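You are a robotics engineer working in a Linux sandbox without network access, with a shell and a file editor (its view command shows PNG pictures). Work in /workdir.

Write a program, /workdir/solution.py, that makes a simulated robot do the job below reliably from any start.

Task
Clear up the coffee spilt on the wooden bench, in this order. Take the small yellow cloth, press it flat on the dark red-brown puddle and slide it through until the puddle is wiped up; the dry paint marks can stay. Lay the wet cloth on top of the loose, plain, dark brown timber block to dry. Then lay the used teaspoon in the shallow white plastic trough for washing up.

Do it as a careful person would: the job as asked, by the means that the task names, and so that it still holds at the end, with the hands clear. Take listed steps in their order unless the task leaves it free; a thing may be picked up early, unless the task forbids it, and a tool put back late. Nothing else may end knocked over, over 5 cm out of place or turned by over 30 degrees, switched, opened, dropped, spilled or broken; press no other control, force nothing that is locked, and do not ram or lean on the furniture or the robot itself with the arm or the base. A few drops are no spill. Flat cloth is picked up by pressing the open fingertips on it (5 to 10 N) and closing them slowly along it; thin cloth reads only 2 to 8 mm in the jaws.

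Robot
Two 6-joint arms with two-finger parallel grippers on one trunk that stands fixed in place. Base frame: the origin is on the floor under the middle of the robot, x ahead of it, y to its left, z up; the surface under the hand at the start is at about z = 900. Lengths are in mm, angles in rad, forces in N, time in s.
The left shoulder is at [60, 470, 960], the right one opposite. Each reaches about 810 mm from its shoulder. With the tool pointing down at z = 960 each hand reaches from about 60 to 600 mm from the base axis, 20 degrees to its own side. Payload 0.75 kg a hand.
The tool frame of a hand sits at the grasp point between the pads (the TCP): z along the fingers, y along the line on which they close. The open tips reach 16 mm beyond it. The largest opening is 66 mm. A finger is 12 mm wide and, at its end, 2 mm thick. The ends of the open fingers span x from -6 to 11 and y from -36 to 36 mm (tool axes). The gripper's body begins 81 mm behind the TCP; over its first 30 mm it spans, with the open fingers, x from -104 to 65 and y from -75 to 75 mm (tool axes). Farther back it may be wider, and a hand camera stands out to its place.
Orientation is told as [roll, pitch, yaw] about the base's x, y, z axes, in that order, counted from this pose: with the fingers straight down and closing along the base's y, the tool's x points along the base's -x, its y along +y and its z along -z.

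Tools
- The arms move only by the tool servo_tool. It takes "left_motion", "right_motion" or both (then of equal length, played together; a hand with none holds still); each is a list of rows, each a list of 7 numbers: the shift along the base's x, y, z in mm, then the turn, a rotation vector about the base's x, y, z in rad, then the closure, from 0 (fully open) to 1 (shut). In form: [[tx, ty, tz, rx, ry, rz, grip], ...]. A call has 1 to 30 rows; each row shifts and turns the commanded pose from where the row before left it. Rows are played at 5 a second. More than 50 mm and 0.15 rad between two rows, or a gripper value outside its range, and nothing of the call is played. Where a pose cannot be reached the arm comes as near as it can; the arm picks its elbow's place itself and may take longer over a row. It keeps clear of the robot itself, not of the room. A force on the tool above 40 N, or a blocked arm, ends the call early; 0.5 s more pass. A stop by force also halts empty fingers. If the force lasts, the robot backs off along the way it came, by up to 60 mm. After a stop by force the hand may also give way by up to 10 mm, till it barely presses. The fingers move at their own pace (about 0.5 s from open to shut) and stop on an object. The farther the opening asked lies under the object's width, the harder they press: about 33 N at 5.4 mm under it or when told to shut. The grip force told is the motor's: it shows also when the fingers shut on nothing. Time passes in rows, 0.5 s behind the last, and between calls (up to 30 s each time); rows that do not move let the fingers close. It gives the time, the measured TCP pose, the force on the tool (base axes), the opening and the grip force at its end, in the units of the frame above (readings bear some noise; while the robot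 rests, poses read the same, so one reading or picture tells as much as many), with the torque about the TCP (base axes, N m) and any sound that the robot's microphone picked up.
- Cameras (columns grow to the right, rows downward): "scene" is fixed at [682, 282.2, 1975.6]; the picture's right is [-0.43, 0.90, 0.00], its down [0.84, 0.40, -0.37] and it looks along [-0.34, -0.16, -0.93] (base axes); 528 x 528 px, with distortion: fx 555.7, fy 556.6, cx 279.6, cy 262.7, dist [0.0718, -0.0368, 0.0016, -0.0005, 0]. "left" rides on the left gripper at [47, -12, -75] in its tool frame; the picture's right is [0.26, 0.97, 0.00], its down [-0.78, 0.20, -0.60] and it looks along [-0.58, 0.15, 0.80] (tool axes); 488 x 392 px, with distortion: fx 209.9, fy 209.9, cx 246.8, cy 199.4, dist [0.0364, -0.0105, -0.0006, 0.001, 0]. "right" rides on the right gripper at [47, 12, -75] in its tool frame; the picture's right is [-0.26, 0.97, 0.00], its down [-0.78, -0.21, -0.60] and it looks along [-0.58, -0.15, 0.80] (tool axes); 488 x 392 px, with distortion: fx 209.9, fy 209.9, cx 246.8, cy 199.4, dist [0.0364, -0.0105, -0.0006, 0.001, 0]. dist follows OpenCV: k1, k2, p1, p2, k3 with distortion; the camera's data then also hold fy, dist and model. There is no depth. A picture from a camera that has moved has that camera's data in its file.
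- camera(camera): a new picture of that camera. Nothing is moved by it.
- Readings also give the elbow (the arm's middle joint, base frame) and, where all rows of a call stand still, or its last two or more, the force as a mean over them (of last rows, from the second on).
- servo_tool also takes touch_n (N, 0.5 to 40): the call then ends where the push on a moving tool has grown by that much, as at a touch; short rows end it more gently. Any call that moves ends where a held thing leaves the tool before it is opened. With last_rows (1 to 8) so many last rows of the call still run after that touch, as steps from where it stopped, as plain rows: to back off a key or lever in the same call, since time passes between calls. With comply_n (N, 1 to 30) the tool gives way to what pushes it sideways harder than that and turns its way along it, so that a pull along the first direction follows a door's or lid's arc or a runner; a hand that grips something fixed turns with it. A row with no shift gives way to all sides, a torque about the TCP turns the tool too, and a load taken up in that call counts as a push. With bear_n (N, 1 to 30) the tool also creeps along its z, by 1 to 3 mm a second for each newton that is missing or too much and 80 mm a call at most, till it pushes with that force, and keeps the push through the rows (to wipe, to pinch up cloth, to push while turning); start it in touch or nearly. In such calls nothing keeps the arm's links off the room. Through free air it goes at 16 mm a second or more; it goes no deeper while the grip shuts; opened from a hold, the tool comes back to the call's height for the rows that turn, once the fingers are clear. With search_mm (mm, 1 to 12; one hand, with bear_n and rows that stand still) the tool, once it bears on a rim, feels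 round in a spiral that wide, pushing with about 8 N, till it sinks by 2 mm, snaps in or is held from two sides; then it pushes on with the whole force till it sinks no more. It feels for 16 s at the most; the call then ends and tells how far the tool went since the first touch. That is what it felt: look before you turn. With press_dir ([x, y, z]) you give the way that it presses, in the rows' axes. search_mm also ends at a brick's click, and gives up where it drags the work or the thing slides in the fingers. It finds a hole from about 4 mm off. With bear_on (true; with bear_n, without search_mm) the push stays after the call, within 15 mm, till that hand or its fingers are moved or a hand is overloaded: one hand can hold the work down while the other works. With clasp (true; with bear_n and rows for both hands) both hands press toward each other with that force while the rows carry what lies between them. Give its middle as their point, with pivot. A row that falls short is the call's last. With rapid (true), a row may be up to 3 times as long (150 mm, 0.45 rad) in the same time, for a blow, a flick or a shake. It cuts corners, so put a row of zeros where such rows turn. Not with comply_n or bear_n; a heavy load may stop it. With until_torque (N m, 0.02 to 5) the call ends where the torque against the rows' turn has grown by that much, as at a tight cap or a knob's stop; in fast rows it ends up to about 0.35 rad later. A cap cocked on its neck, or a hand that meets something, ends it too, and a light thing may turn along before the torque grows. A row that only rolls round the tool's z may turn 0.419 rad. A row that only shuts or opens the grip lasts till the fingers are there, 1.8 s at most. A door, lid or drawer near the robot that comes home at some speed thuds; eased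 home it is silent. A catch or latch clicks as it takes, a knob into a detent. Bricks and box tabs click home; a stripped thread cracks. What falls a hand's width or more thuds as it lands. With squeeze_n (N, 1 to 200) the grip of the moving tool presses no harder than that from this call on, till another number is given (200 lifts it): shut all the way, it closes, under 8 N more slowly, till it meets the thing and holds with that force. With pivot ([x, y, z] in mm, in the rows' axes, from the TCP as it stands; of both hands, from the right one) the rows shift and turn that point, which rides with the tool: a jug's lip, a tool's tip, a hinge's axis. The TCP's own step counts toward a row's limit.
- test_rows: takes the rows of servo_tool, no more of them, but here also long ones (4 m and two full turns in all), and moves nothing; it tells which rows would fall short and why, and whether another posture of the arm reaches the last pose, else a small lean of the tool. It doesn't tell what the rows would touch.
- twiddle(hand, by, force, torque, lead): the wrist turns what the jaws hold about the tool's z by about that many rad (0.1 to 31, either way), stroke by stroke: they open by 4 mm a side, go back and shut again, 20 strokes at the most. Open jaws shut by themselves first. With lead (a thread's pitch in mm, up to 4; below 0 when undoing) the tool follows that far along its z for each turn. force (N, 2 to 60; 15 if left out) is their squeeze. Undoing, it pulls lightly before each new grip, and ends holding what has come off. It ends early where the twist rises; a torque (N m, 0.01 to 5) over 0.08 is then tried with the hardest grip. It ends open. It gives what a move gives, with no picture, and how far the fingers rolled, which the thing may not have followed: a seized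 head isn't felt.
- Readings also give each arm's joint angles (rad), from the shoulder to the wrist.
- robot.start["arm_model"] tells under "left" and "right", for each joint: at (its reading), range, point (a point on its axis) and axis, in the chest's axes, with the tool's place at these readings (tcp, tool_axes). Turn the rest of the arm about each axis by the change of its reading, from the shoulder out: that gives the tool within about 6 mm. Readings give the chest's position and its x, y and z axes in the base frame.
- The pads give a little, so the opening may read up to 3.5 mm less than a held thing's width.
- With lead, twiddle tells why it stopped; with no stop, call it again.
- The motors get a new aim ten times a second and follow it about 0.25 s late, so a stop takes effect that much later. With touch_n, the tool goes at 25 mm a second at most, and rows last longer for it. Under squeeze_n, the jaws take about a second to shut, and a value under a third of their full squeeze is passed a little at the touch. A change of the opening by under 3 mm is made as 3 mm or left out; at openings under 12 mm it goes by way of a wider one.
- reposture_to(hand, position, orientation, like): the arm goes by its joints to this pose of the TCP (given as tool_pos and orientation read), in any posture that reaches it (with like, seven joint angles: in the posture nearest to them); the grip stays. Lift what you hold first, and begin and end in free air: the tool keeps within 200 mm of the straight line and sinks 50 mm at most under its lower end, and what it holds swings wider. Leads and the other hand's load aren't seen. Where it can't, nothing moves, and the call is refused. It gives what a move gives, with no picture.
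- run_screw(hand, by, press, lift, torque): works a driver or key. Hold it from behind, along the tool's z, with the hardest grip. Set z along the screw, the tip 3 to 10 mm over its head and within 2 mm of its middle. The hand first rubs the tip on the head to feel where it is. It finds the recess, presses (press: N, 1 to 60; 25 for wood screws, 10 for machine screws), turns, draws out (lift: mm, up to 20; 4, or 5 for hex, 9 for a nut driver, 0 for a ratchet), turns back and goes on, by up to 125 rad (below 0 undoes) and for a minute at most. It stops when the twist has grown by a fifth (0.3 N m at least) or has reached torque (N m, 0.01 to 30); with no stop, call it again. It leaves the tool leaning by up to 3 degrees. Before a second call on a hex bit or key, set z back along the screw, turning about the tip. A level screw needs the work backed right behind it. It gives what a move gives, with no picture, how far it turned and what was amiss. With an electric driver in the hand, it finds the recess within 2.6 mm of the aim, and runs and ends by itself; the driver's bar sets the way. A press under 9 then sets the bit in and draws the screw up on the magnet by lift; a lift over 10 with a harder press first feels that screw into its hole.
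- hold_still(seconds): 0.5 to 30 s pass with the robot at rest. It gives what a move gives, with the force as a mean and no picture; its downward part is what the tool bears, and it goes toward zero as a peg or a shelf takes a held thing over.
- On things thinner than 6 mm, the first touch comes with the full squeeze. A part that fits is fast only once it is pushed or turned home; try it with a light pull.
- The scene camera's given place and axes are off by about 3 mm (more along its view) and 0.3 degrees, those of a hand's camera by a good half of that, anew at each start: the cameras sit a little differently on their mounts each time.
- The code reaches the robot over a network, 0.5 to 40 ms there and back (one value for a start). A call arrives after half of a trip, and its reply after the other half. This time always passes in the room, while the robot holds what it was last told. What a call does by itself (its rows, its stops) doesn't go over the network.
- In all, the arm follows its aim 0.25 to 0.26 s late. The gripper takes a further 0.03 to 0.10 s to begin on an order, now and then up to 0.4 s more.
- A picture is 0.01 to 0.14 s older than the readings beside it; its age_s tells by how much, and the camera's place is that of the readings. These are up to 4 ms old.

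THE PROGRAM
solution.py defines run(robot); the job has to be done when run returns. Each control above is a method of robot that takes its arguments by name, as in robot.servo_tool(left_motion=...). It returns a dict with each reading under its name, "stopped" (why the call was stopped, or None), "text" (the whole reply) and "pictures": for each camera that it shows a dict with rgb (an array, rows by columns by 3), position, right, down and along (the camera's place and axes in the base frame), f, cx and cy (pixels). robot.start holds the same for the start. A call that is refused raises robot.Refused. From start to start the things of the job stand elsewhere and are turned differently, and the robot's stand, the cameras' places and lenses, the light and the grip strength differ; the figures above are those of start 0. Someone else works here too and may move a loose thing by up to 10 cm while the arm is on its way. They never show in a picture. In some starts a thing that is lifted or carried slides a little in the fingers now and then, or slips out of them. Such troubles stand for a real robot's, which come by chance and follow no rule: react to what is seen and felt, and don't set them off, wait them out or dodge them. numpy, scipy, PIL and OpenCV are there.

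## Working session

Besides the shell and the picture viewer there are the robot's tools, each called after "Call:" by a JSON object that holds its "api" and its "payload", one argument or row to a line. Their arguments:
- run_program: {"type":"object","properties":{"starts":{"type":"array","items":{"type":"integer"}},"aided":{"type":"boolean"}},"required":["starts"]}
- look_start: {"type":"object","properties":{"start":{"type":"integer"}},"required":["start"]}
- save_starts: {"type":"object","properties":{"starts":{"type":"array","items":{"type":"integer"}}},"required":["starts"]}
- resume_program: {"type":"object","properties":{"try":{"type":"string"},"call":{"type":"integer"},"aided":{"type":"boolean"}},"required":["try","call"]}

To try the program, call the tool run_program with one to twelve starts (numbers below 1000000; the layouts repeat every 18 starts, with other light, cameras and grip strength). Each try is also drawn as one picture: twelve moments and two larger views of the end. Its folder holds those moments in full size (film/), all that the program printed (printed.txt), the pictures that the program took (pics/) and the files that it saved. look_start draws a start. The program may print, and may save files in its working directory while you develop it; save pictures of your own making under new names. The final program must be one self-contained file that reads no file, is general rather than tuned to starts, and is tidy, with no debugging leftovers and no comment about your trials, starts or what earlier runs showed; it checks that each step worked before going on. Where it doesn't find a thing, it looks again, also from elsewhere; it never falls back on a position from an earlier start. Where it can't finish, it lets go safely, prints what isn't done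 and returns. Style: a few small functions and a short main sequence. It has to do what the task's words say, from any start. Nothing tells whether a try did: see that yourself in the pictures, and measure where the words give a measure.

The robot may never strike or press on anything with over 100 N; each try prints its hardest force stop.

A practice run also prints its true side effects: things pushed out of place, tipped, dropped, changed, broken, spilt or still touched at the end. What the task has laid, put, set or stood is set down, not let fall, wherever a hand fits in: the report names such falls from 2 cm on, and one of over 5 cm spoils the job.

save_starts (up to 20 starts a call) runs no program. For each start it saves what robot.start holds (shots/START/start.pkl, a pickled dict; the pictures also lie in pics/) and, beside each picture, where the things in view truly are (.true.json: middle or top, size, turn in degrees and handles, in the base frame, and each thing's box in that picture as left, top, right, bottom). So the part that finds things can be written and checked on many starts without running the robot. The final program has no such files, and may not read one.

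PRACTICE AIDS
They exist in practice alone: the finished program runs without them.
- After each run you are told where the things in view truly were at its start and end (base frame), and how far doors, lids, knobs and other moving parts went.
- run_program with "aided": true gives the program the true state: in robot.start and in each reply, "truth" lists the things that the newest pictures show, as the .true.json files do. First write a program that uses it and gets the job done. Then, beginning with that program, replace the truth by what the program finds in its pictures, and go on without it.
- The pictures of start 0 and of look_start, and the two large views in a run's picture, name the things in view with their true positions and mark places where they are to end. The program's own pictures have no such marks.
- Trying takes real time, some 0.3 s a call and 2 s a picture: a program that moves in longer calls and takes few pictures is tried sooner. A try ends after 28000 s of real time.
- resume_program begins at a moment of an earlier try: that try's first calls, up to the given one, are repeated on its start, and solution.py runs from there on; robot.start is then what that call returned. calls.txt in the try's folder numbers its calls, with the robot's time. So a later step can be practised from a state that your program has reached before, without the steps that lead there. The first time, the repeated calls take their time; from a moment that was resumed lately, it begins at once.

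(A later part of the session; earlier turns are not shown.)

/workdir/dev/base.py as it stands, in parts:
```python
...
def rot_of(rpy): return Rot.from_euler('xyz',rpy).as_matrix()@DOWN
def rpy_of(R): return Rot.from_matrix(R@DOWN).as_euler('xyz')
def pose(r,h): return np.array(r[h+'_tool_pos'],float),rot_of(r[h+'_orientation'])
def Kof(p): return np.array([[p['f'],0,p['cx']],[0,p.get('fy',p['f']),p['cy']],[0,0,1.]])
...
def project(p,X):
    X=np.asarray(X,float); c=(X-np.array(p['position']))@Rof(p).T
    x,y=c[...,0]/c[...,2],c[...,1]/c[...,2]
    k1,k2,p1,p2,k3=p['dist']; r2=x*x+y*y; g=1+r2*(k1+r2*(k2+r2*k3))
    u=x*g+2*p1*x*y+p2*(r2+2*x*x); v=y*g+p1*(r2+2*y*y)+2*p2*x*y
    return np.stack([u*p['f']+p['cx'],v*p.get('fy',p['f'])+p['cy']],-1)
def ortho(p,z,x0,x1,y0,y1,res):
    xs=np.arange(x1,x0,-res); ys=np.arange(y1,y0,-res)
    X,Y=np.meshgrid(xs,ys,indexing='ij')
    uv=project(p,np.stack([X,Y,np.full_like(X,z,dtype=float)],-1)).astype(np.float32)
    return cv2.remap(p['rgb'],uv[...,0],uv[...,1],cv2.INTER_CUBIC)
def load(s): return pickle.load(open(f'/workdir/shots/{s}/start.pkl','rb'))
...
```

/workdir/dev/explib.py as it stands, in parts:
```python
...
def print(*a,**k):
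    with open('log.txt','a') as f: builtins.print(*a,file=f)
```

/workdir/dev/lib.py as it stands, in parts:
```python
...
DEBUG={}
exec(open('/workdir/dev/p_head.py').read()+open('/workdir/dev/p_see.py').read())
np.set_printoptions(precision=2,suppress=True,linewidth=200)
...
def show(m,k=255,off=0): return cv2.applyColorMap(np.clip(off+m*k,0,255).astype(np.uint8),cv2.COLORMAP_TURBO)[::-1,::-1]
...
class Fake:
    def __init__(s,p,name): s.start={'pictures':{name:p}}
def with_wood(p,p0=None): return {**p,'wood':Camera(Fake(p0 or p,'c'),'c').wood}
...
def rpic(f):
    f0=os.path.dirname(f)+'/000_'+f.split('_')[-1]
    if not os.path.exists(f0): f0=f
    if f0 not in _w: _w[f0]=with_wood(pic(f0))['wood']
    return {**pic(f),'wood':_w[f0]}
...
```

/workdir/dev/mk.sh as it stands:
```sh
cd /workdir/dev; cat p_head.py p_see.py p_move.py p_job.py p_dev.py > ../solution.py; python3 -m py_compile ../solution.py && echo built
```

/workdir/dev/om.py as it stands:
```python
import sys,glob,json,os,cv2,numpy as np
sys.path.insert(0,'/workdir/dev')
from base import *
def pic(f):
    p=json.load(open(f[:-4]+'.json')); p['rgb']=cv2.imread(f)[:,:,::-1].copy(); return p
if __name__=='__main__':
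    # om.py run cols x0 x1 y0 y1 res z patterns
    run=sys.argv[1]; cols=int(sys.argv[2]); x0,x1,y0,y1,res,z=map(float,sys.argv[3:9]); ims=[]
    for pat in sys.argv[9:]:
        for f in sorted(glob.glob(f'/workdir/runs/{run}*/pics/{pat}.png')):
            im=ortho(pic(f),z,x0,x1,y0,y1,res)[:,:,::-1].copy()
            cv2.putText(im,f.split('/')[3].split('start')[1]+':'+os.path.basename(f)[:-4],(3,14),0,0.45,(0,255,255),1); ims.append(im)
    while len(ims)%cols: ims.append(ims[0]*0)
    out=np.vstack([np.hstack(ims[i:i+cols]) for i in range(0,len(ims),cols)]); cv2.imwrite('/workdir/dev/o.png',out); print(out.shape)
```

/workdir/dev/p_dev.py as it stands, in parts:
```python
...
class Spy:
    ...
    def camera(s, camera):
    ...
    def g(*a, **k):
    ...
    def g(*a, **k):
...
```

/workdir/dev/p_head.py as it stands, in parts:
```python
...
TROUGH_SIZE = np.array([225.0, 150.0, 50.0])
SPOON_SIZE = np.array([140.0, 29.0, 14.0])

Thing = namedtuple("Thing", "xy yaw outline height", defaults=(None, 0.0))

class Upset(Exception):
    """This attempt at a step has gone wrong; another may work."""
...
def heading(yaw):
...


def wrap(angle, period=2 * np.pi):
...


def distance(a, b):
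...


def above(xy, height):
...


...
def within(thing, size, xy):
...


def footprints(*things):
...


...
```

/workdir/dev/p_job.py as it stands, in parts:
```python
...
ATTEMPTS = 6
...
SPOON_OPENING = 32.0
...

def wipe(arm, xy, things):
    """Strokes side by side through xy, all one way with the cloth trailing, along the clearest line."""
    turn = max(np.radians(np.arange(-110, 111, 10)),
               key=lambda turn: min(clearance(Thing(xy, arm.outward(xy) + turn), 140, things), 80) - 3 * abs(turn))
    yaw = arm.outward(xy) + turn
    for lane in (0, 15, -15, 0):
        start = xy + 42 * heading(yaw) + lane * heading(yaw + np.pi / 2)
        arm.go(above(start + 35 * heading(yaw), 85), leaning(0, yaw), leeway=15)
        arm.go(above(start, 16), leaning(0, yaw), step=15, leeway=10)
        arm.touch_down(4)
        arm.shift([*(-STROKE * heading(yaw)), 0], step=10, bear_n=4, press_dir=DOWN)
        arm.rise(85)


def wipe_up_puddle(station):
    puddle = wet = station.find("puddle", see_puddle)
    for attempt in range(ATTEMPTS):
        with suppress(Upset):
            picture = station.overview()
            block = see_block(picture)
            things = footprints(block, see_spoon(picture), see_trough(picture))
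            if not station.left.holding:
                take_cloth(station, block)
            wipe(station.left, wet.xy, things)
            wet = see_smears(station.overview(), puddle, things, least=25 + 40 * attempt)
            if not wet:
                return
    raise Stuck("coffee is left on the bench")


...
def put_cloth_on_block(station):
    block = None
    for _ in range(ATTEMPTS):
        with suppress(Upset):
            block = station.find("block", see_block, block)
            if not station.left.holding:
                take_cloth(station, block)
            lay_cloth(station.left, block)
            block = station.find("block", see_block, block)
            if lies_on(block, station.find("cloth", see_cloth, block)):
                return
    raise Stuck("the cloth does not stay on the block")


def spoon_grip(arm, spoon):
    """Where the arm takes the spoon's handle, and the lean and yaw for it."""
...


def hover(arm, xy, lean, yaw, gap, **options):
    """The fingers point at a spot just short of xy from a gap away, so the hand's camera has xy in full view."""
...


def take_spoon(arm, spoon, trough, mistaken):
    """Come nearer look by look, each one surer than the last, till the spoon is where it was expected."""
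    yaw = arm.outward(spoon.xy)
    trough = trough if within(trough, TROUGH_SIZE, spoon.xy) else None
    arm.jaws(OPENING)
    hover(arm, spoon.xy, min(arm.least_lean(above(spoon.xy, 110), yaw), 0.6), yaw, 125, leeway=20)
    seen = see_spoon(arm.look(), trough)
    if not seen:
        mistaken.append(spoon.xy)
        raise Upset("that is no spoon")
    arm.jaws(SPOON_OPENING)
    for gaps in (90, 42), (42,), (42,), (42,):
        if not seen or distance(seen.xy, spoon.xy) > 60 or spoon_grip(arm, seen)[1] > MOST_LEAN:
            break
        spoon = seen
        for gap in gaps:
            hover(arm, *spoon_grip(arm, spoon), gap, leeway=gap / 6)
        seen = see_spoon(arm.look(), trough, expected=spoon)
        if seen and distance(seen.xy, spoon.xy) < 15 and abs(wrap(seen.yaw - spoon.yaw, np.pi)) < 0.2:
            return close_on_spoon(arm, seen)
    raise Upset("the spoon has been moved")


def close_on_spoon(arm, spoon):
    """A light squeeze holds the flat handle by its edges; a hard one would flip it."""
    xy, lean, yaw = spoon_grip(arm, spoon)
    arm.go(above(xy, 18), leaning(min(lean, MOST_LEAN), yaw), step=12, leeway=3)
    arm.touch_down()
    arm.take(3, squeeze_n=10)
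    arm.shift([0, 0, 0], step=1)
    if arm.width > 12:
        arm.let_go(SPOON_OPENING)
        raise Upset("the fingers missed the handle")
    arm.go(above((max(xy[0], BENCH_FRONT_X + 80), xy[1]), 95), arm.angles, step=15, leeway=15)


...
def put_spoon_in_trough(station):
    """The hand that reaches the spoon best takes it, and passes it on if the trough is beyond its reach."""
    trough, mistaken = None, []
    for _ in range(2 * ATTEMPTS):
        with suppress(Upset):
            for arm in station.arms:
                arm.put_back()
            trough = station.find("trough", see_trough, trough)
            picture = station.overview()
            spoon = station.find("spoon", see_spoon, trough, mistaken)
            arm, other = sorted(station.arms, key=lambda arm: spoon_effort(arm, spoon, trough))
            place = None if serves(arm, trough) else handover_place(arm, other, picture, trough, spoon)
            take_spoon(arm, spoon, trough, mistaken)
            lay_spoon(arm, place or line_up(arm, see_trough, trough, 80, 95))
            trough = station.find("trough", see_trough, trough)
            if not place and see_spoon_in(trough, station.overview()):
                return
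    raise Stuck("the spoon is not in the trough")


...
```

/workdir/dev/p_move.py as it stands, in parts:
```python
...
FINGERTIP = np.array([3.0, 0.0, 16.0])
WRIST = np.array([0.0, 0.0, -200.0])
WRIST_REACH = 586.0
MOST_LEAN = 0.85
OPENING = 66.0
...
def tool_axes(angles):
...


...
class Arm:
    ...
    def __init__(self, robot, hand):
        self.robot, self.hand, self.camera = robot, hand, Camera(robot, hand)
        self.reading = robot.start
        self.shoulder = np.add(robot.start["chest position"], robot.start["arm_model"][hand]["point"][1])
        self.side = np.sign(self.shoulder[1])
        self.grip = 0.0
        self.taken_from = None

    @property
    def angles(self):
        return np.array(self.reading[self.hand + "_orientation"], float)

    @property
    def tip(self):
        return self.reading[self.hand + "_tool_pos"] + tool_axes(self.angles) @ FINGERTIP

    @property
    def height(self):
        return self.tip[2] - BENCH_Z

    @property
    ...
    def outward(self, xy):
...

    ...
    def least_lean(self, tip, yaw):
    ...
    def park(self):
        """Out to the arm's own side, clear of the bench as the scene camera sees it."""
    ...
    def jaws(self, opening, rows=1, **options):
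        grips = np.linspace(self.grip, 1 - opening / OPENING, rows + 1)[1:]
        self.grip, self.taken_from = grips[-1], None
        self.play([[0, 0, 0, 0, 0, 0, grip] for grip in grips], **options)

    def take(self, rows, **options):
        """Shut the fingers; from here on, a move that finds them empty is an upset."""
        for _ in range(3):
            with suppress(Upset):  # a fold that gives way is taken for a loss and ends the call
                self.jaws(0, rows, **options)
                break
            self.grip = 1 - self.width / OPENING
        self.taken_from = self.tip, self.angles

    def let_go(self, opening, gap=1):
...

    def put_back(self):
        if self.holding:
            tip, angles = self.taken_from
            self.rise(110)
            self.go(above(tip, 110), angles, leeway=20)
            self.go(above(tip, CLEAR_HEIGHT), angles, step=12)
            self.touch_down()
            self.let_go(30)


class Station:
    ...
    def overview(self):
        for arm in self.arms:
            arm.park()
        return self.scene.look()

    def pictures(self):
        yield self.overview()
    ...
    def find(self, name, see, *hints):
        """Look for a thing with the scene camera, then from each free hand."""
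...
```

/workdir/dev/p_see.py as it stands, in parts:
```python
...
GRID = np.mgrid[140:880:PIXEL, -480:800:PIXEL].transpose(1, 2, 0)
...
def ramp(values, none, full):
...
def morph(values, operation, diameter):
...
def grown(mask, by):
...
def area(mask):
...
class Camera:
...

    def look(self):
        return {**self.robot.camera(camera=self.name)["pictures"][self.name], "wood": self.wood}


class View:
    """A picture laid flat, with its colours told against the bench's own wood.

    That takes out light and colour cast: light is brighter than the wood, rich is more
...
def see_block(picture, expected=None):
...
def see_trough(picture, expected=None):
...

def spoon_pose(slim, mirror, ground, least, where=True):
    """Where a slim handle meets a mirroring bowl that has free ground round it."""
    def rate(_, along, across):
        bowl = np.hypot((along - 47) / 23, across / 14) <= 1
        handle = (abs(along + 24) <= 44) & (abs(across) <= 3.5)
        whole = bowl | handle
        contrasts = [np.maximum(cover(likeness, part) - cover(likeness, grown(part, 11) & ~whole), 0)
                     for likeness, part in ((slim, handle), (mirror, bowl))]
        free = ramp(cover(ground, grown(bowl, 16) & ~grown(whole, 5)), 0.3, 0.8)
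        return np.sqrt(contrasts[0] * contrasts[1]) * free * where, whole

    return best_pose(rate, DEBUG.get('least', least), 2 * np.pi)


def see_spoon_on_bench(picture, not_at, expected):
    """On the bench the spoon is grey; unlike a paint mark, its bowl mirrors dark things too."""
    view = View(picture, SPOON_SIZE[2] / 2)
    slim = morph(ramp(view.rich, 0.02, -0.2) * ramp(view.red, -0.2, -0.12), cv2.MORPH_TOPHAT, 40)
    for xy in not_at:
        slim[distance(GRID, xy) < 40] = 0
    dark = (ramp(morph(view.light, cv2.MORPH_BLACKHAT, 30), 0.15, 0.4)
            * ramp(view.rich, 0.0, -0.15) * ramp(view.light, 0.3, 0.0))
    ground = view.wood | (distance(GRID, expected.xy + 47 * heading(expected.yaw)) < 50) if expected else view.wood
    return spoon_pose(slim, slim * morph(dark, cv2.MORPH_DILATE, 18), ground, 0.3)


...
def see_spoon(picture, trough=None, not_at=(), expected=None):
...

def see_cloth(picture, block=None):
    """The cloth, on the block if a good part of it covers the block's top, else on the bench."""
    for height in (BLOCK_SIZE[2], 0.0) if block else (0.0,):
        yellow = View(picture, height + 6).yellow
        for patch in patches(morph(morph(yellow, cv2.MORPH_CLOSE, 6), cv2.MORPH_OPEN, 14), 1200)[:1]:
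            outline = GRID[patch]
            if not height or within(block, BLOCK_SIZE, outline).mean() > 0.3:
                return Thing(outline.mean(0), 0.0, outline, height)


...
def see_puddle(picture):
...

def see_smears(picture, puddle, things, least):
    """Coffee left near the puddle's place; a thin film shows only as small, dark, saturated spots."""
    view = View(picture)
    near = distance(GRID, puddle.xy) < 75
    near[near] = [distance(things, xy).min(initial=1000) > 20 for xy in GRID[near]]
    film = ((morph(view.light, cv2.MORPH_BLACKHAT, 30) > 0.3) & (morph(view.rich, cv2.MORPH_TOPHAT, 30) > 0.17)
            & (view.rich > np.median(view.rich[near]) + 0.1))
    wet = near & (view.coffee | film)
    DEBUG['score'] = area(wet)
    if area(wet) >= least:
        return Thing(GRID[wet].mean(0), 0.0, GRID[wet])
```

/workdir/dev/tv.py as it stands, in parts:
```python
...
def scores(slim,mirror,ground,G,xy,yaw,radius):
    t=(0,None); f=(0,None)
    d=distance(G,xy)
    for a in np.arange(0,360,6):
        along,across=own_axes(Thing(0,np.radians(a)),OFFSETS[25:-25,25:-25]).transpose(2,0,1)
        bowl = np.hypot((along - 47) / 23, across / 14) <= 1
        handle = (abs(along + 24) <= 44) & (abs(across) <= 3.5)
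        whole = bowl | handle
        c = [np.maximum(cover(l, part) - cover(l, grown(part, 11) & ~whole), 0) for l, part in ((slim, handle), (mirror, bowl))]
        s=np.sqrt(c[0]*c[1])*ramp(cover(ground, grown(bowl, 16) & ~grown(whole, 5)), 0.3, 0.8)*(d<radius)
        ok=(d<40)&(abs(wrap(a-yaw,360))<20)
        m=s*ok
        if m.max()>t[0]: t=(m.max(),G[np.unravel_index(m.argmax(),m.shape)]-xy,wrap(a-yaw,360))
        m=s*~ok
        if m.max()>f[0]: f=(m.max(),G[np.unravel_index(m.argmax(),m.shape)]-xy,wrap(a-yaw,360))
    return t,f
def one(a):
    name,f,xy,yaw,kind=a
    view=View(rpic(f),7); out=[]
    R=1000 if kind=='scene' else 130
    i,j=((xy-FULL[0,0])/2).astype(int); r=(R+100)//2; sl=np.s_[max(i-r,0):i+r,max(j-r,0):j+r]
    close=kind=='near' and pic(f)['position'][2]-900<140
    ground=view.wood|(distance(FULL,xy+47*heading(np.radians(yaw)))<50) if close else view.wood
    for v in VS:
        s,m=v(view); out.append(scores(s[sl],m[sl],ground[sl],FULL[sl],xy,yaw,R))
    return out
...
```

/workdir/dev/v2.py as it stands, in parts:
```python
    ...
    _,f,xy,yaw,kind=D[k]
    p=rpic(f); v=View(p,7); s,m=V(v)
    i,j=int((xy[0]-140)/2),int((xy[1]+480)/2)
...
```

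View /workdir/dev/m.png

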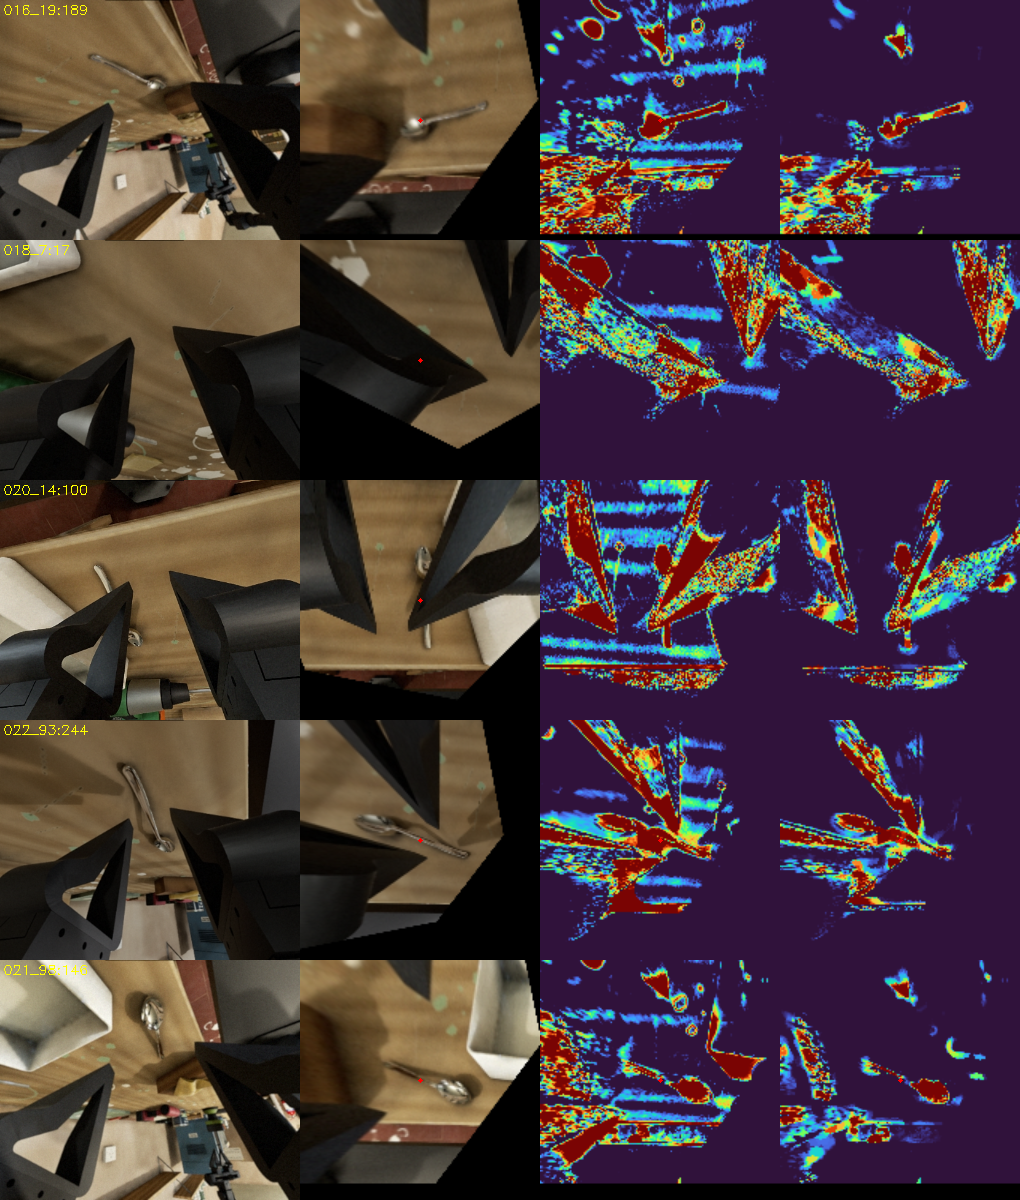

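```bash
cd /workdir/dev; cat > fm2.py <<'E'
from lib import *
from base import rot_of
import pickle
for h in ('left','right'):
    P=[];A=[];F=[]
    for s in range(0,78,3):
        st=load(s); p=st['pictures'][h]; R=rot_of(st[h+'_orientation'])
        P.append(R.T@(np.array(p['position'])-st[h+'_tool_pos'])); A.append(R.T@np.array(p['along'])); F.append([p['f'],p['cx'],p['cy']])
    print(h,np.mean(P,0),np.std(P,0),np.mean(A,0),np.std(A,0),np.mean(F,0),np.std(F,0))
exec(open('fmask.py').read())
D={a[0]:a for a in pickle.load(open('ds.pkl','rb'))}
ims=[]
for k in sys.argv[1:]:
    f=D[k][1]; p=pic(f); im=np.clip(cv2.imread(f)**0.7*5.3,0,255).astype(np.uint8)
    w=guess_width(f)
    for hull in hulls(nominal(f),w): cv2.polylines(im,[hull],True,(0,255,0),1)
    cv2.putText(im,k+' %d'%w,(3,14),0,0.45,(0,255,255),1); ims.append(im)
cv2.imwrite('m.png',np.vstack([np.hstack(ims[i:i+3]) for i in range(0,len(ims),3)]))
E
cat > fmask.py <<'E'
FINGER = np.array([[-6, 0, 17], [11, 0, 17], [-6, 4, 17], [11, 4, 17], [-20, 0, -40], [25, 0, -40], [-20, 35, -40], [25, 35, -40]], float)
def nominal(f):
    s=1 if 'right' in os.path.basename(f) else -1
    return {**pic(f),'position':[47,12*s,-75],'right':[-0.26*s,0.97,0],'down':[-0.78,-0.205*s,-0.6],'along':[-0.58,-0.15*s,0.8]}
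def hulls(p,w):
    return [cv2.convexHull(project(p,(FINGER+(0,w/2,0))*(1,side,1)).astype(np.int32)) for side in (1,-1)]
def guess_width(f):
    p=nominal(f); g=p['rgb'].mean(-1); m=[]
    for w in (66,32):
        k=np.zeros(g.shape,np.uint8)
        for h in hulls(p,w): cv2.fillConvexPoly(k,h,1)
        m.append(k>0)
    only=m[1]&~m[0]; only[260:]=False
    return 32 if np.median(g[only])<55 else 66
E
python3 fm2.py 016_19:189 018_7:17 020_14:100 022_93:244 021_98:146 022_98:102
```

```text
left [ 47.08 -12.47 -75.24] [0.2  0.18 0.18] [-0.58  0.15  0.8 ] [0. 0. 0.] [209.9 246.8 199.4] [0. 0. 0.]
right [ 47.18  12.56 -75.37] [0.45 0.46 0.09] [-0.58 -0.15  0.8 ] [0. 0. 0.] [209.9 246.8 199.4] [0. 0. 0.]
```

View /workdir/dev/m.png

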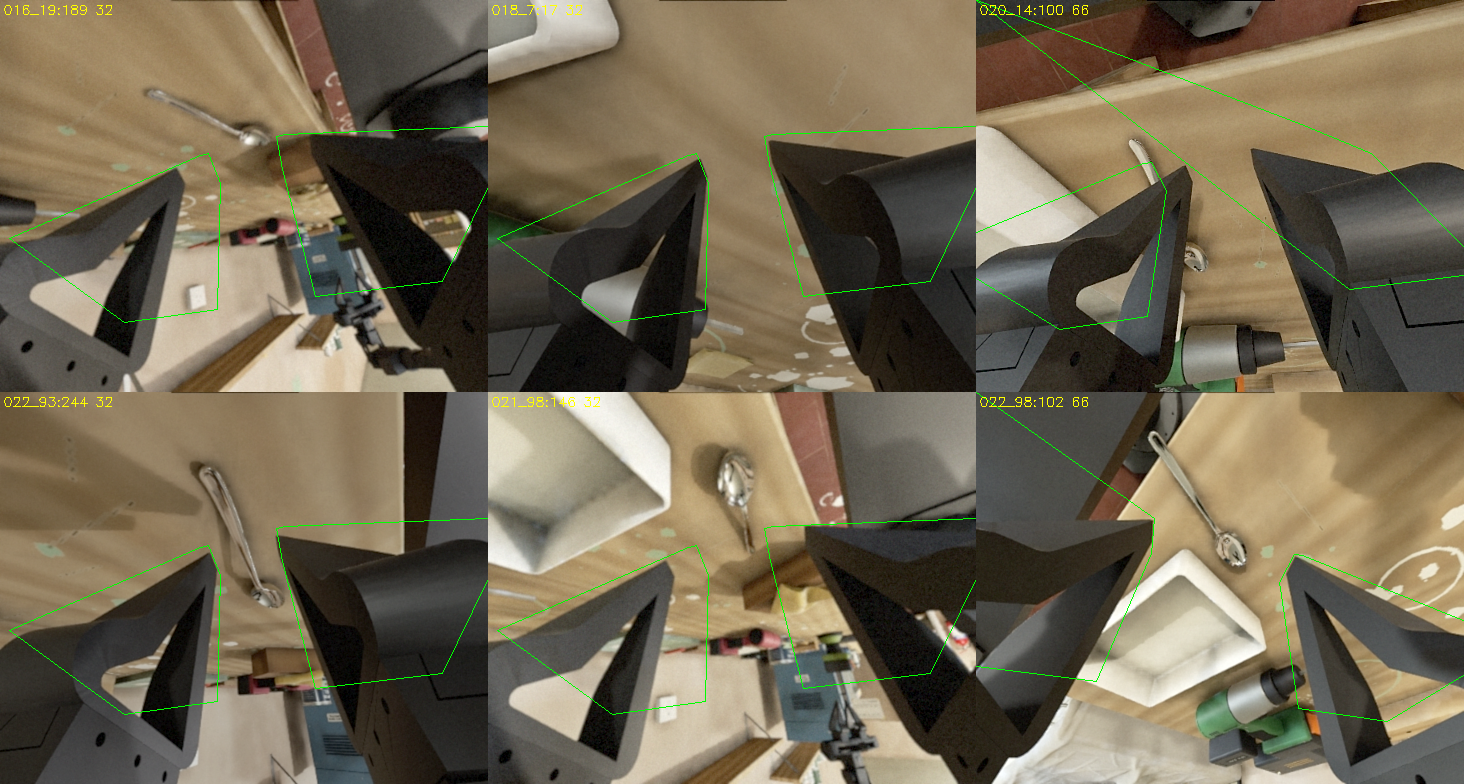

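```bash
cd /workdir/dev; cat > fmask.py <<'E'
FINGER = np.array([[-6, 0, 17], [11, 0, 17], [-13, 18, -9], [25, 0, -40]], float)
def nominal(f):
    s=1 if 'right' in os.path.basename(f) else -1
    return {**pic(f),'position':[47.1,12.5*s,-75.3],'right':[-0.26*s,0.97,0],'down':[-0.78,-0.205*s,-0.6],'along':[-0.58,-0.15*s,0.8]}
def hulls(p,w):
    out=[]
    for side in (1,-1):
        px=project(p,(FINGER+(0,w/2,0))*(1,side,1)); px[2:]+=20*(px[2:]-px[:2])
        out.append(cv2.convexHull(px.astype(np.int32)))
    return out
def guess_width(f):
    fs=sorted(glob.glob(os.path.dirname(f)+'/*.png')); prev=fs[fs.index(f)-1]
    return 32 if prev.split('_')[-1]==f.split('_')[-1] and '/000_' not in prev else 66
def mpic(f):
    p=rpic(f)
    if 'scene' not in os.path.basename(f):
        for h in hulls(nominal(f),guess_width(f)): cv2.fillConvexPoly(p['rgb'],h,(0,0,0))
    return p
E
cat > tv_more.py <<'E'
exec(open('fmask.py').read())
def v3(view):
    shown = ~grown(~view.seen, 5)
    grey = ramp(morph(view.rich, cv2.MORPH_BLACKHAT, 40), 0.06, 0.2) * ramp(view.red, -0.2, -0.12) * shown
    dark = ramp(morph(view.light, cv2.MORPH_BLACKHAT, 30), 0.15, 0.4) * ramp(view.light, 0.3, 0.0)
    streak = ramp(morph(view.light, cv2.MORPH_BLACKHAT, 14), 0.3, 0.7) * shown
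    return np.maximum(grey, streak), grey*morph(dark*grey, cv2.MORPH_DILATE, 18)
def v4(view):
    shown = ~grown(~view.seen, 5)
    grey = ramp(morph(view.rich, cv2.MORPH_BLACKHAT, 40), 0.08, 0.25) * ramp(view.red, -0.2, -0.12) * shown
    dark = ramp(morph(view.light, cv2.MORPH_BLACKHAT, 30), 0.15, 0.4) * shown
    streak = ramp(morph(view.light, cv2.MORPH_BLACKHAT, 14), 0.2, 0.55) * shown
    return np.maximum(grey, streak), grey*morph(dark*grey* ramp(view.light, 0.5, 0.1), cv2.MORPH_DILATE, 18)
E
sed -i 's/view=View(rpic(f),7)/view=View(mpic(f),7)/; s/ok=(d<40)/ok=(d<48)/' tv.py; sed -i 's/p=rpic(f)/p=mpic(f)/' v2.py
python3 fm2.py 016_19:189 018_7:17 020_14:100 022_93:244 021_98:146 022_98:102 >/dev/null; time python3 tv.py near,far v3 v4
```

```text
v3 true [0.   0.38 0.41 0.46 0.62] false [0.35 0.47 0.55 0.56] wrong 3 of 149
    018_15:15 0.20/0.28@4,13,-180°; 018_7:17 0.00/0.10@-37,-3,-160°; 020_14:100 0.34/0.40@99,-31,152°;
v4 true [0.   0.35 0.38 0.41 0.57] false [0.32 0.44 0.52 0.54] wrong 3 of 149
    018_15:15 0.17/0.26@6,13,174°; 018_7:17 0.00/0.09@-37,-3,-160°; 020_14:100 0.38/0.42@99,-31,152°; 021_93:181 0.33/0.32;
real	1m44.011s
user	3m21.571s
sys	0m0.977s
```

```bash
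cd /workdir/dev; python3 v2.py v3 018_15:15 020_14:100 022_93:244 021_93:181 && cp m.png m1.png; time python3 tv.py scene v0 v3 v4
```

```text
v0 true [0.12 0.18 0.44 0.48 0.55] false [0.27 0.34 0.37 0.4 ] wrong 2 of 55
    014_8:103 0.12/0.24@495,244,3°; 016_8:146 0.16/0.25@453,185,45°;
v3 true [0.15 0.23 0.45 0.53 0.67] false [0.31 0.4  0.41 0.55] wrong 2 of 55
    014_8:103 0.15/0.33@27,-40,177°; 016_8:146 0.21/0.32@483,197,3°;
v4 true [0.15 0.22 0.3  0.38 0.53] false [0.28 0.35 0.39 0.47] wrong 4 of 55
    014_8:103 0.15/0.29@283,-64,171°; 016_8:146 0.21/0.31@273,-111,171°; 020_13:3 0.31/0.29; 022_93:142 0.29/0.30@487,-434,-75°; 021_93:138 0.31/0.33@497,-428,-71°;
real	3m33.181s
user	6m55.541s
sys	0m0.595s
```

```bash
cd /workdir/dev; python3 v2.py v3 018_15:15 020_14:100 014_8:103 016_8:146 021_93:181; ls -la m.png
```

```text
-rw-r--r-- 1 agent agent 1068432 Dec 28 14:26 m.png
```

View /workdir/dev/m.png

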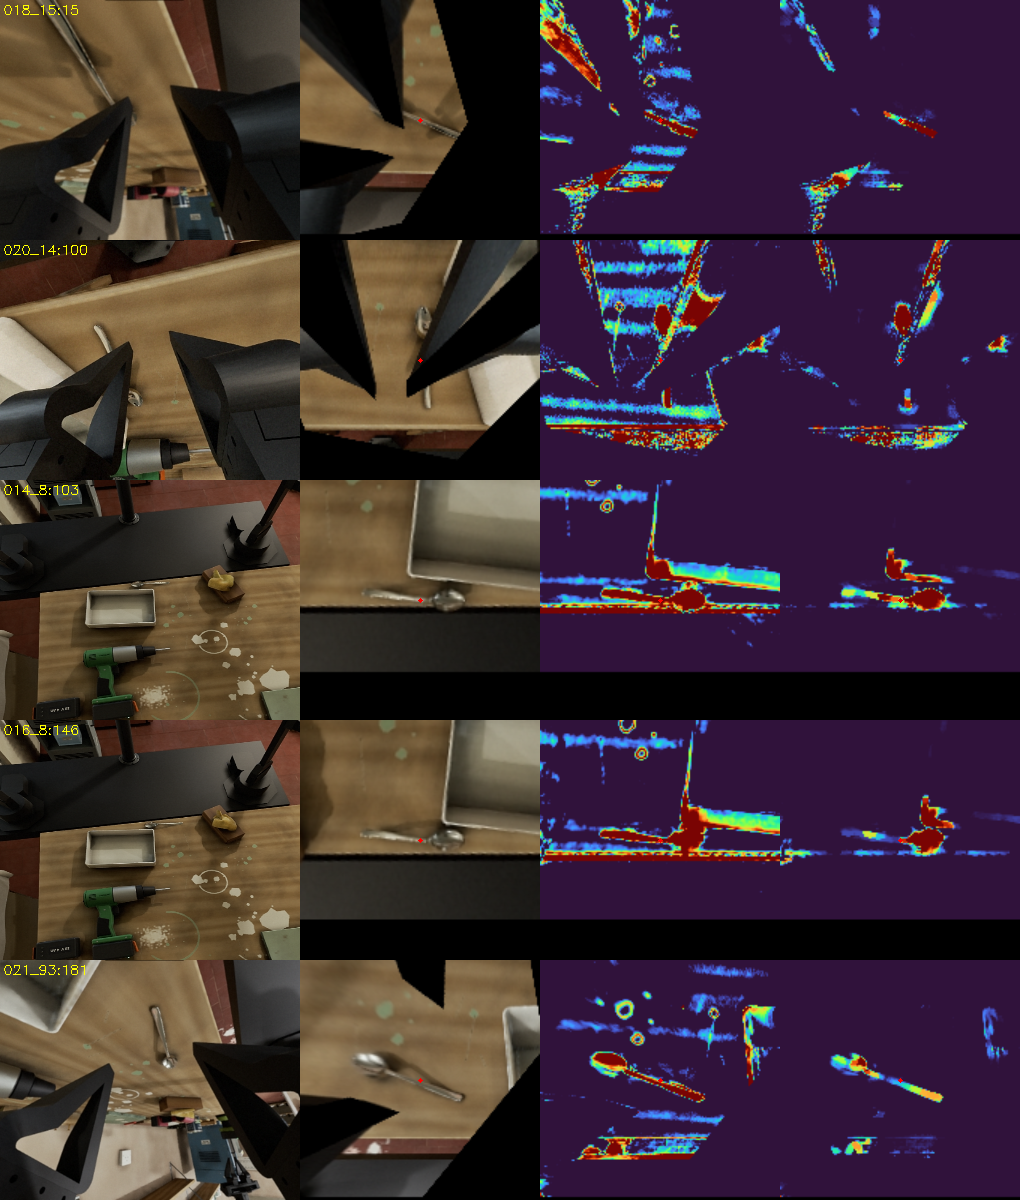

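```bash
cd /workdir/dev; python3 - <<'E'
def sub(f, pairs):
    s=open(f).read()
    for a,b in pairs:
        assert s.count(a)==1,(f,a)
        s=s.replace(a,b)
    open(f,'w').write(s)

s=open('p_see.py').read()
a=s.index('def see_spoon_on_bench'); b=s.index('def see_cloth(')
s=s[:a]+'''def see_spoon(picture, expected=None, mistaken=()):
    """The spoon is greyer than the wood round it; unlike a paint mark, it mirrors dark things too."""
    view = View(picture, SPOON_SIZE[2] / 2)
    shown = ~grown(~view.seen, 5)
    grey = ramp(morph(view.rich, cv2.MORPH_BLACKHAT, 40), 0.06, 0.2) * ramp(view.red, -0.2, -0.12) * shown
    dark = ramp(morph(view.light, cv2.MORPH_BLACKHAT, 30), 0.15, 0.4) * ramp(view.light, 0.3, 0.0)
    streak = ramp(morph(view.light, cv2.MORPH_BLACKHAT, 14), 0.3, 0.7) * shown
    ground, trust = view.wood, 0.7 ** sum(distance(GRID, xy) < 40 for xy in mistaken)
    if expected:
        ground |= distance(GRID, expected.xy + BOWL_OFFSET * heading(expected.yaw)) < 50
        trust *= distance(GRID, expected.xy) < 130
    return spoon_pose(np.maximum(grey, streak), grey * morph(dark * grey, cv2.MORPH_DILATE, 18), ground, trust, 0.33)


def see_spoon_in(trough, picture):
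    """In the middle of the trough, away from the creases along its walls, only the spoon is dark."""
    view = View(picture, SPOON_SIZE[2] * 0.75)
    dark = ramp(morph(view.light, cv2.MORPH_BLACKHAT, 40), 0.05, 0.35) * ~grown(~view.seen, 5)
    middle = within(trough, TROUGH_SIZE - (130, 90, 0), GRID)
    return spoon_pose(dark, dark, within(trough, TROUGH_SIZE, GRID), middle, 0.23)


'''+s[b:]
open('p_see.py','w').write(s)
sub('p_see.py',[("def spoon_pose(slim, mirror, ground, least, where=True):","def spoon_pose(slim, mirror, ground, trust, least):"),
 ("* free * where, whole","* free * trust, whole"),("(along - 47) / 23","(along - BOWL_OFFSET) / 23")])
sub('p_head.py',[("SPOON_SIZE = np.array([140.0, 29.0, 14.0])\n","SPOON_SIZE = np.array([140.0, 29.0, 14.0])\nBOWL_OFFSET = 47.0\n")])
sub('p_move.py',[
("WRIST = np","FINGER_EDGES = np.array([[-6, 0, 17], [11, 0, 17], [-13, 18, -9], [25, 0, -40]])\nWRIST = np"),
("        self.taken_from = None\n\n    @property\n    def angles","        self.holding, self.taken_from = False, None\n\n    @property\n    def angles"),
('''    @property
    def holding(self):
        return self.taken_from is not None

''',''),
('''    def look(self):
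        """A picture from the hand, without the part that shut fingers hide."""
        picture = self.camera.look()
        if self.holding:
            picture["rgb"] = picture["rgb"][:int(project(picture, self.tip)[1])]
        return picture
''','''    def finger_wedge(self, side):
        """The outline of one finger in the hand's pictures."""
        start = self.robot.start
        edges = (FINGER_EDGES + (0, self.width / 2, 0)) * (1, side, 1)
        points = start[self.hand + "_tool_pos"] + edges @ tool_axes(start[self.hand + "_orientation"]).T
        pixels = project(start["pictures"][self.hand], points)
        pixels[2:] += 20 * (pixels[2:] - pixels[:2])
        return cv2.convexHull(pixels.astype(np.int32))

    def look(self):
        """A picture from the hand, black where the fingers and their load hide the view."""
        picture = self.camera.look()
        rgb = np.array(picture["rgb"], order="C")
        for side in (1, -1):
            cv2.fillConvexPoly(rgb, self.finger_wedge(side), (0, 0, 0))
        if self.holding:
            rgb[int(project(picture, self.tip)[1]):] = 0
        return {**picture, "rgb": rgb}
'''),
('''                self.taken_from = None
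                raise Upset("the fingers are empty")''','''                self.holding = False
                raise Upset("the fingers feel empty")'''),
("self.grip, self.taken_from = grips[-1], None","self.grip, self.holding, self.taken_from = grips[-1], False, None"),
("        self.taken_from = self.tip, self.angles\n","        self.holding, self.taken_from = True, (self.tip, self.angles)\n"),
('''    def put_back(self):
        if self.holding:
''','''    def put_back(self):
        """Shut fingers open only on the ground, even if they feel empty: a thin thing may not show."""
        if self.taken_from:
'''),
('''        for arm in self.arms:
            arm.park()
        return self.scene.look()''','''        for arm in self.arms:
            if not arm.holding:
                arm.put_back()
            arm.park()
        return self.scene.look()'''),
])
s=open('p_job.py').read()
a=s.index('def take_spoon'); b=s.index('def close_on_spoon')
s=s[:a]+'''def take_spoon(arm, spoon, trough, mistaken):
    """Come nearer look by look, each one surer than the last, till the spoon is where it was expected."""
    def look():
        in_trough = within(trough, TROUGH_SIZE, spoon.xy)
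        return see_spoon_in(trough, arm.look()) if in_trough else see_spoon(arm.look(), spoon)

    yaw = arm.outward(spoon.xy)
    arm.jaws(OPENING)
    hover(arm, spoon.xy, min(arm.least_lean(above(spoon.xy, 110), yaw), 0.6), yaw, 125, leeway=20)
    seen = look()
    if not seen:
        mistaken.append(spoon.xy)
        raise Upset("that is no spoon")
    arm.jaws(SPOON_OPENING)
    for gaps in (90, 42), (50,), (42,), (65,):
        if seen and (distance(seen.xy, spoon.xy) > 60 or spoon_grip(arm, seen)[1] > MOST_LEAN):
            break
        spoon = seen or spoon
        for gap in gaps:
            hover(arm, *spoon_grip(arm, spoon), gap, leeway=gap / 6)
        seen = look()
        if seen and distance(seen.xy, spoon.xy) < 15 and abs(wrap(seen.yaw - spoon.yaw, np.pi)) < 0.2:
            return close_on_spoon(arm, seen)
    raise Upset("the spoon is not where it was seen")


'''+s[b:]
open('p_job.py','w').write(s)
sub('p_job.py',[('''spoon = station.find("spoon", see_spoon, trough, mistaken)''','''spoon = see_spoon_in(trough, picture) or station.find("spoon", see_spoon, None, mistaken)''')])
E
sh mk.sh; cat tin.py; cat > v3.py <<'E'
from lib import *
f='/workdir/runs/021_start97/pics/'
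pud=see_puddle(rpic(f+'004_scene.png')); print(pud.xy)
p0=rpic(f+'005_scene.png'); things=footprints(see_block(p0),see_spoon(p0),see_trough(p0))
ims=[]
from base import ortho
for n in ('005','075','120'):
    p=rpic(f+n+'_scene.png'); w=see_smears(p,pud,things,1); print(n,DEBUG['score'],w and w.xy)
    x,y=pud.xy; im=ortho(p,900,x-100,x+100,y-100,y+100,0.5)[:,:,::-1].copy()
    if w and n!='005':
        for q in w.outline: cv2.circle(im,(int((y+100-q[1])*2),int((x+100-q[0])*2)),1,(255,0,0),-1)
    ims.append(im)
cv2.imwrite('m.png',np.hstack(ims))
E
python3 v3.py
```

```text
built
from lib import *
from multiprocessing import Pool
cv2.setNumThreads(1)
def one(f):
    p=rpic(f); DEBUG.pop('least',None); t=see_trough(p)
    if not t: return f[14:]+' notrough'
    DEBUG['least']=0.01; r=see_spoon_in(t,p)
    return '%s %.2f %s'%(f[14:].replace('/pics','').replace('_scene.png',''),DEBUG['score'],None if r is None else own_axes(t,r.xy).round())
L=[]
for pat in sys.argv[1:]:
    for d in sorted(glob.glob(f'/workdir/runs/{pat}*')):
        fs=sorted(glob.glob(d+'/pics/*_scene.png'))
        L+=[fs[-1]]+([fs[-2]] if len(fs)>2 else [])
print(' | '.join(Pool(2).map(one,L)))
[394.02 144.17]
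005 1636.0 [394.93 146.58]
075 224.0 [419.29 165.25]
120 0.0 None
```

View /workdir/dev/m.png

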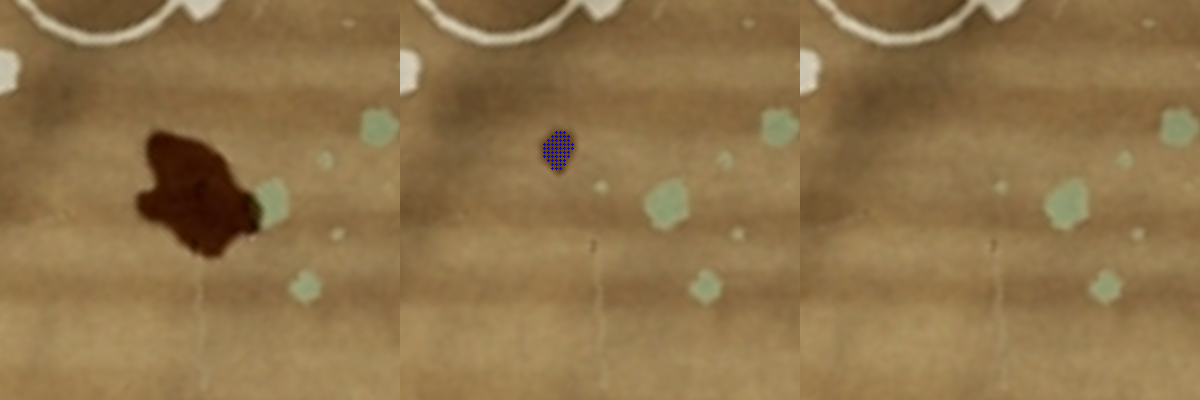

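```bash
cd /workdir/dev; python3 tin.py 021 022 020
```

```text
021_start90/164 0.42 [18. -7.] | 021_start90/163 0.43 [14. -6.] | 021_start91/139 0.42 [ 10. -17.] | 021_start91/138 0.42 [ 10. -17.] | 021_start92/204 0.40 [-34.   5.] | 021_start92/203 0.40 [-34.   5.] | 021_start93/283 0.12 [47. 25.] | 021_start93/282 0.12 [47. 25.] | 021_start94/160 0.39 [8. 3.] | 021_start94/159 0.38 [8. 3.] | 021_start95/185 0.48 [-5.  5.] | 021_start95/184 0.47 [-0.  6.] | 021_start96/146 0.40 [-8. -6.] | 021_start96/145 0.40 [-8. -6.] | 021_start97/339 0.05 [46. 28.] | 021_start97/338 0.04 [46. 28.] | 021_start98/309 0.11 [47. 27.] | 021_start98/308 0.01 [46. 17.] | 022_start93/274 0.43 [-26. -15.] | 022_start93/273 0.42 [-26. -15.] | 022_start97/141 0.42 [6. 9.] | 022_start97/140 0.42 [6. 9.] | 022_start98/204 0.43 [-7. -9.] | 022_start98/203 0.44 [-7.  9.] | 020_start11/147 0.42 [ -2. -14.] | 020_start11/146 0.41 [ -2. -14.] | 020_start13/181 0.47 [-26. -16.] | 020_start13/180 0.46 [-26. -16.] | 020_start14/165 0.39 [-6.  9.] | 020_start14/164 0.39 [-6.  9.] | 020_start19/144 0.28 [12.  5.] | 020_start19/143 0.28 [12.  5.] | 020_start4/197 0.47 [-11.  11.] | 020_start4/196 0.47 [7. 9.] | 020_start6/136 0.43 [-46. -18.] | 020_start6/135 0.43 [ 2. -6.]
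```

```bash
cd /workdir/dev; cat > v4.py <<'E'
from lib import *
from multiprocessing import Pool
cv2.setNumThreads(1)
def one(d):
    fs=sorted(glob.glob(d+'/pics/*_scene.png'))
    if len(fs)<6: return ''
    pud=see_puddle(rpic(fs[1])) or see_puddle(rpic(fs[0]))
    if not pud: return ''
    p=rpic(fs[2]); things=footprints(see_block(p),see_trough(p))
    see_smears(rpic(fs[-1]),pud,things,1)
    return '%s:%d'%(d.split('/')[-1].replace('start',''),DEBUG['score'])
print(' '.join(x for x in Pool(2).map(one,sorted(glob.glob('/workdir/runs/01[3-9]*')+glob.glob('/workdir/runs/02[0-2]*'))) if x))
E
python3 v4.py
```

```text
014_1:0 014_10:0 014_5:0 014_8:0 016_19:0 016_2:0 016_4:0 016_8:0 018_12:1868 018_15:2080 018_19:2020 018_3:2048 018_7:524 020_11:0 020_13:0 020_14:0 020_19:0 020_4:0 020_6:0 021_90:0 021_91:0 021_92:0 021_93:0 021_94:0 021_95:0 021_96:0 021_97:0 021_98:0 022_93:0 022_97:4 022_98:0
```

```bash
cd /workdir/dev; python3 - <<'E'
def sub(f, pairs):
    s=open(f).read()
    for a,b in pairs:
        assert s.count(a)==1,(f,a)
        s=s.replace(a,b)
    open(f,'w').write(s)
sub('p_see.py',[("def see_smears(picture, puddle, things, least):","def see_smears(picture, puddle, things):"),("if area(wet) >= least:","if area(wet) >= 25:")])
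sub('p_job.py',[("    for attempt in range(ATTEMPTS):","    for _ in range(ATTEMPTS):"),(", things, least=25 + 40 * attempt)",", things)")])
E
sh mk.sh
```

```text
built
```

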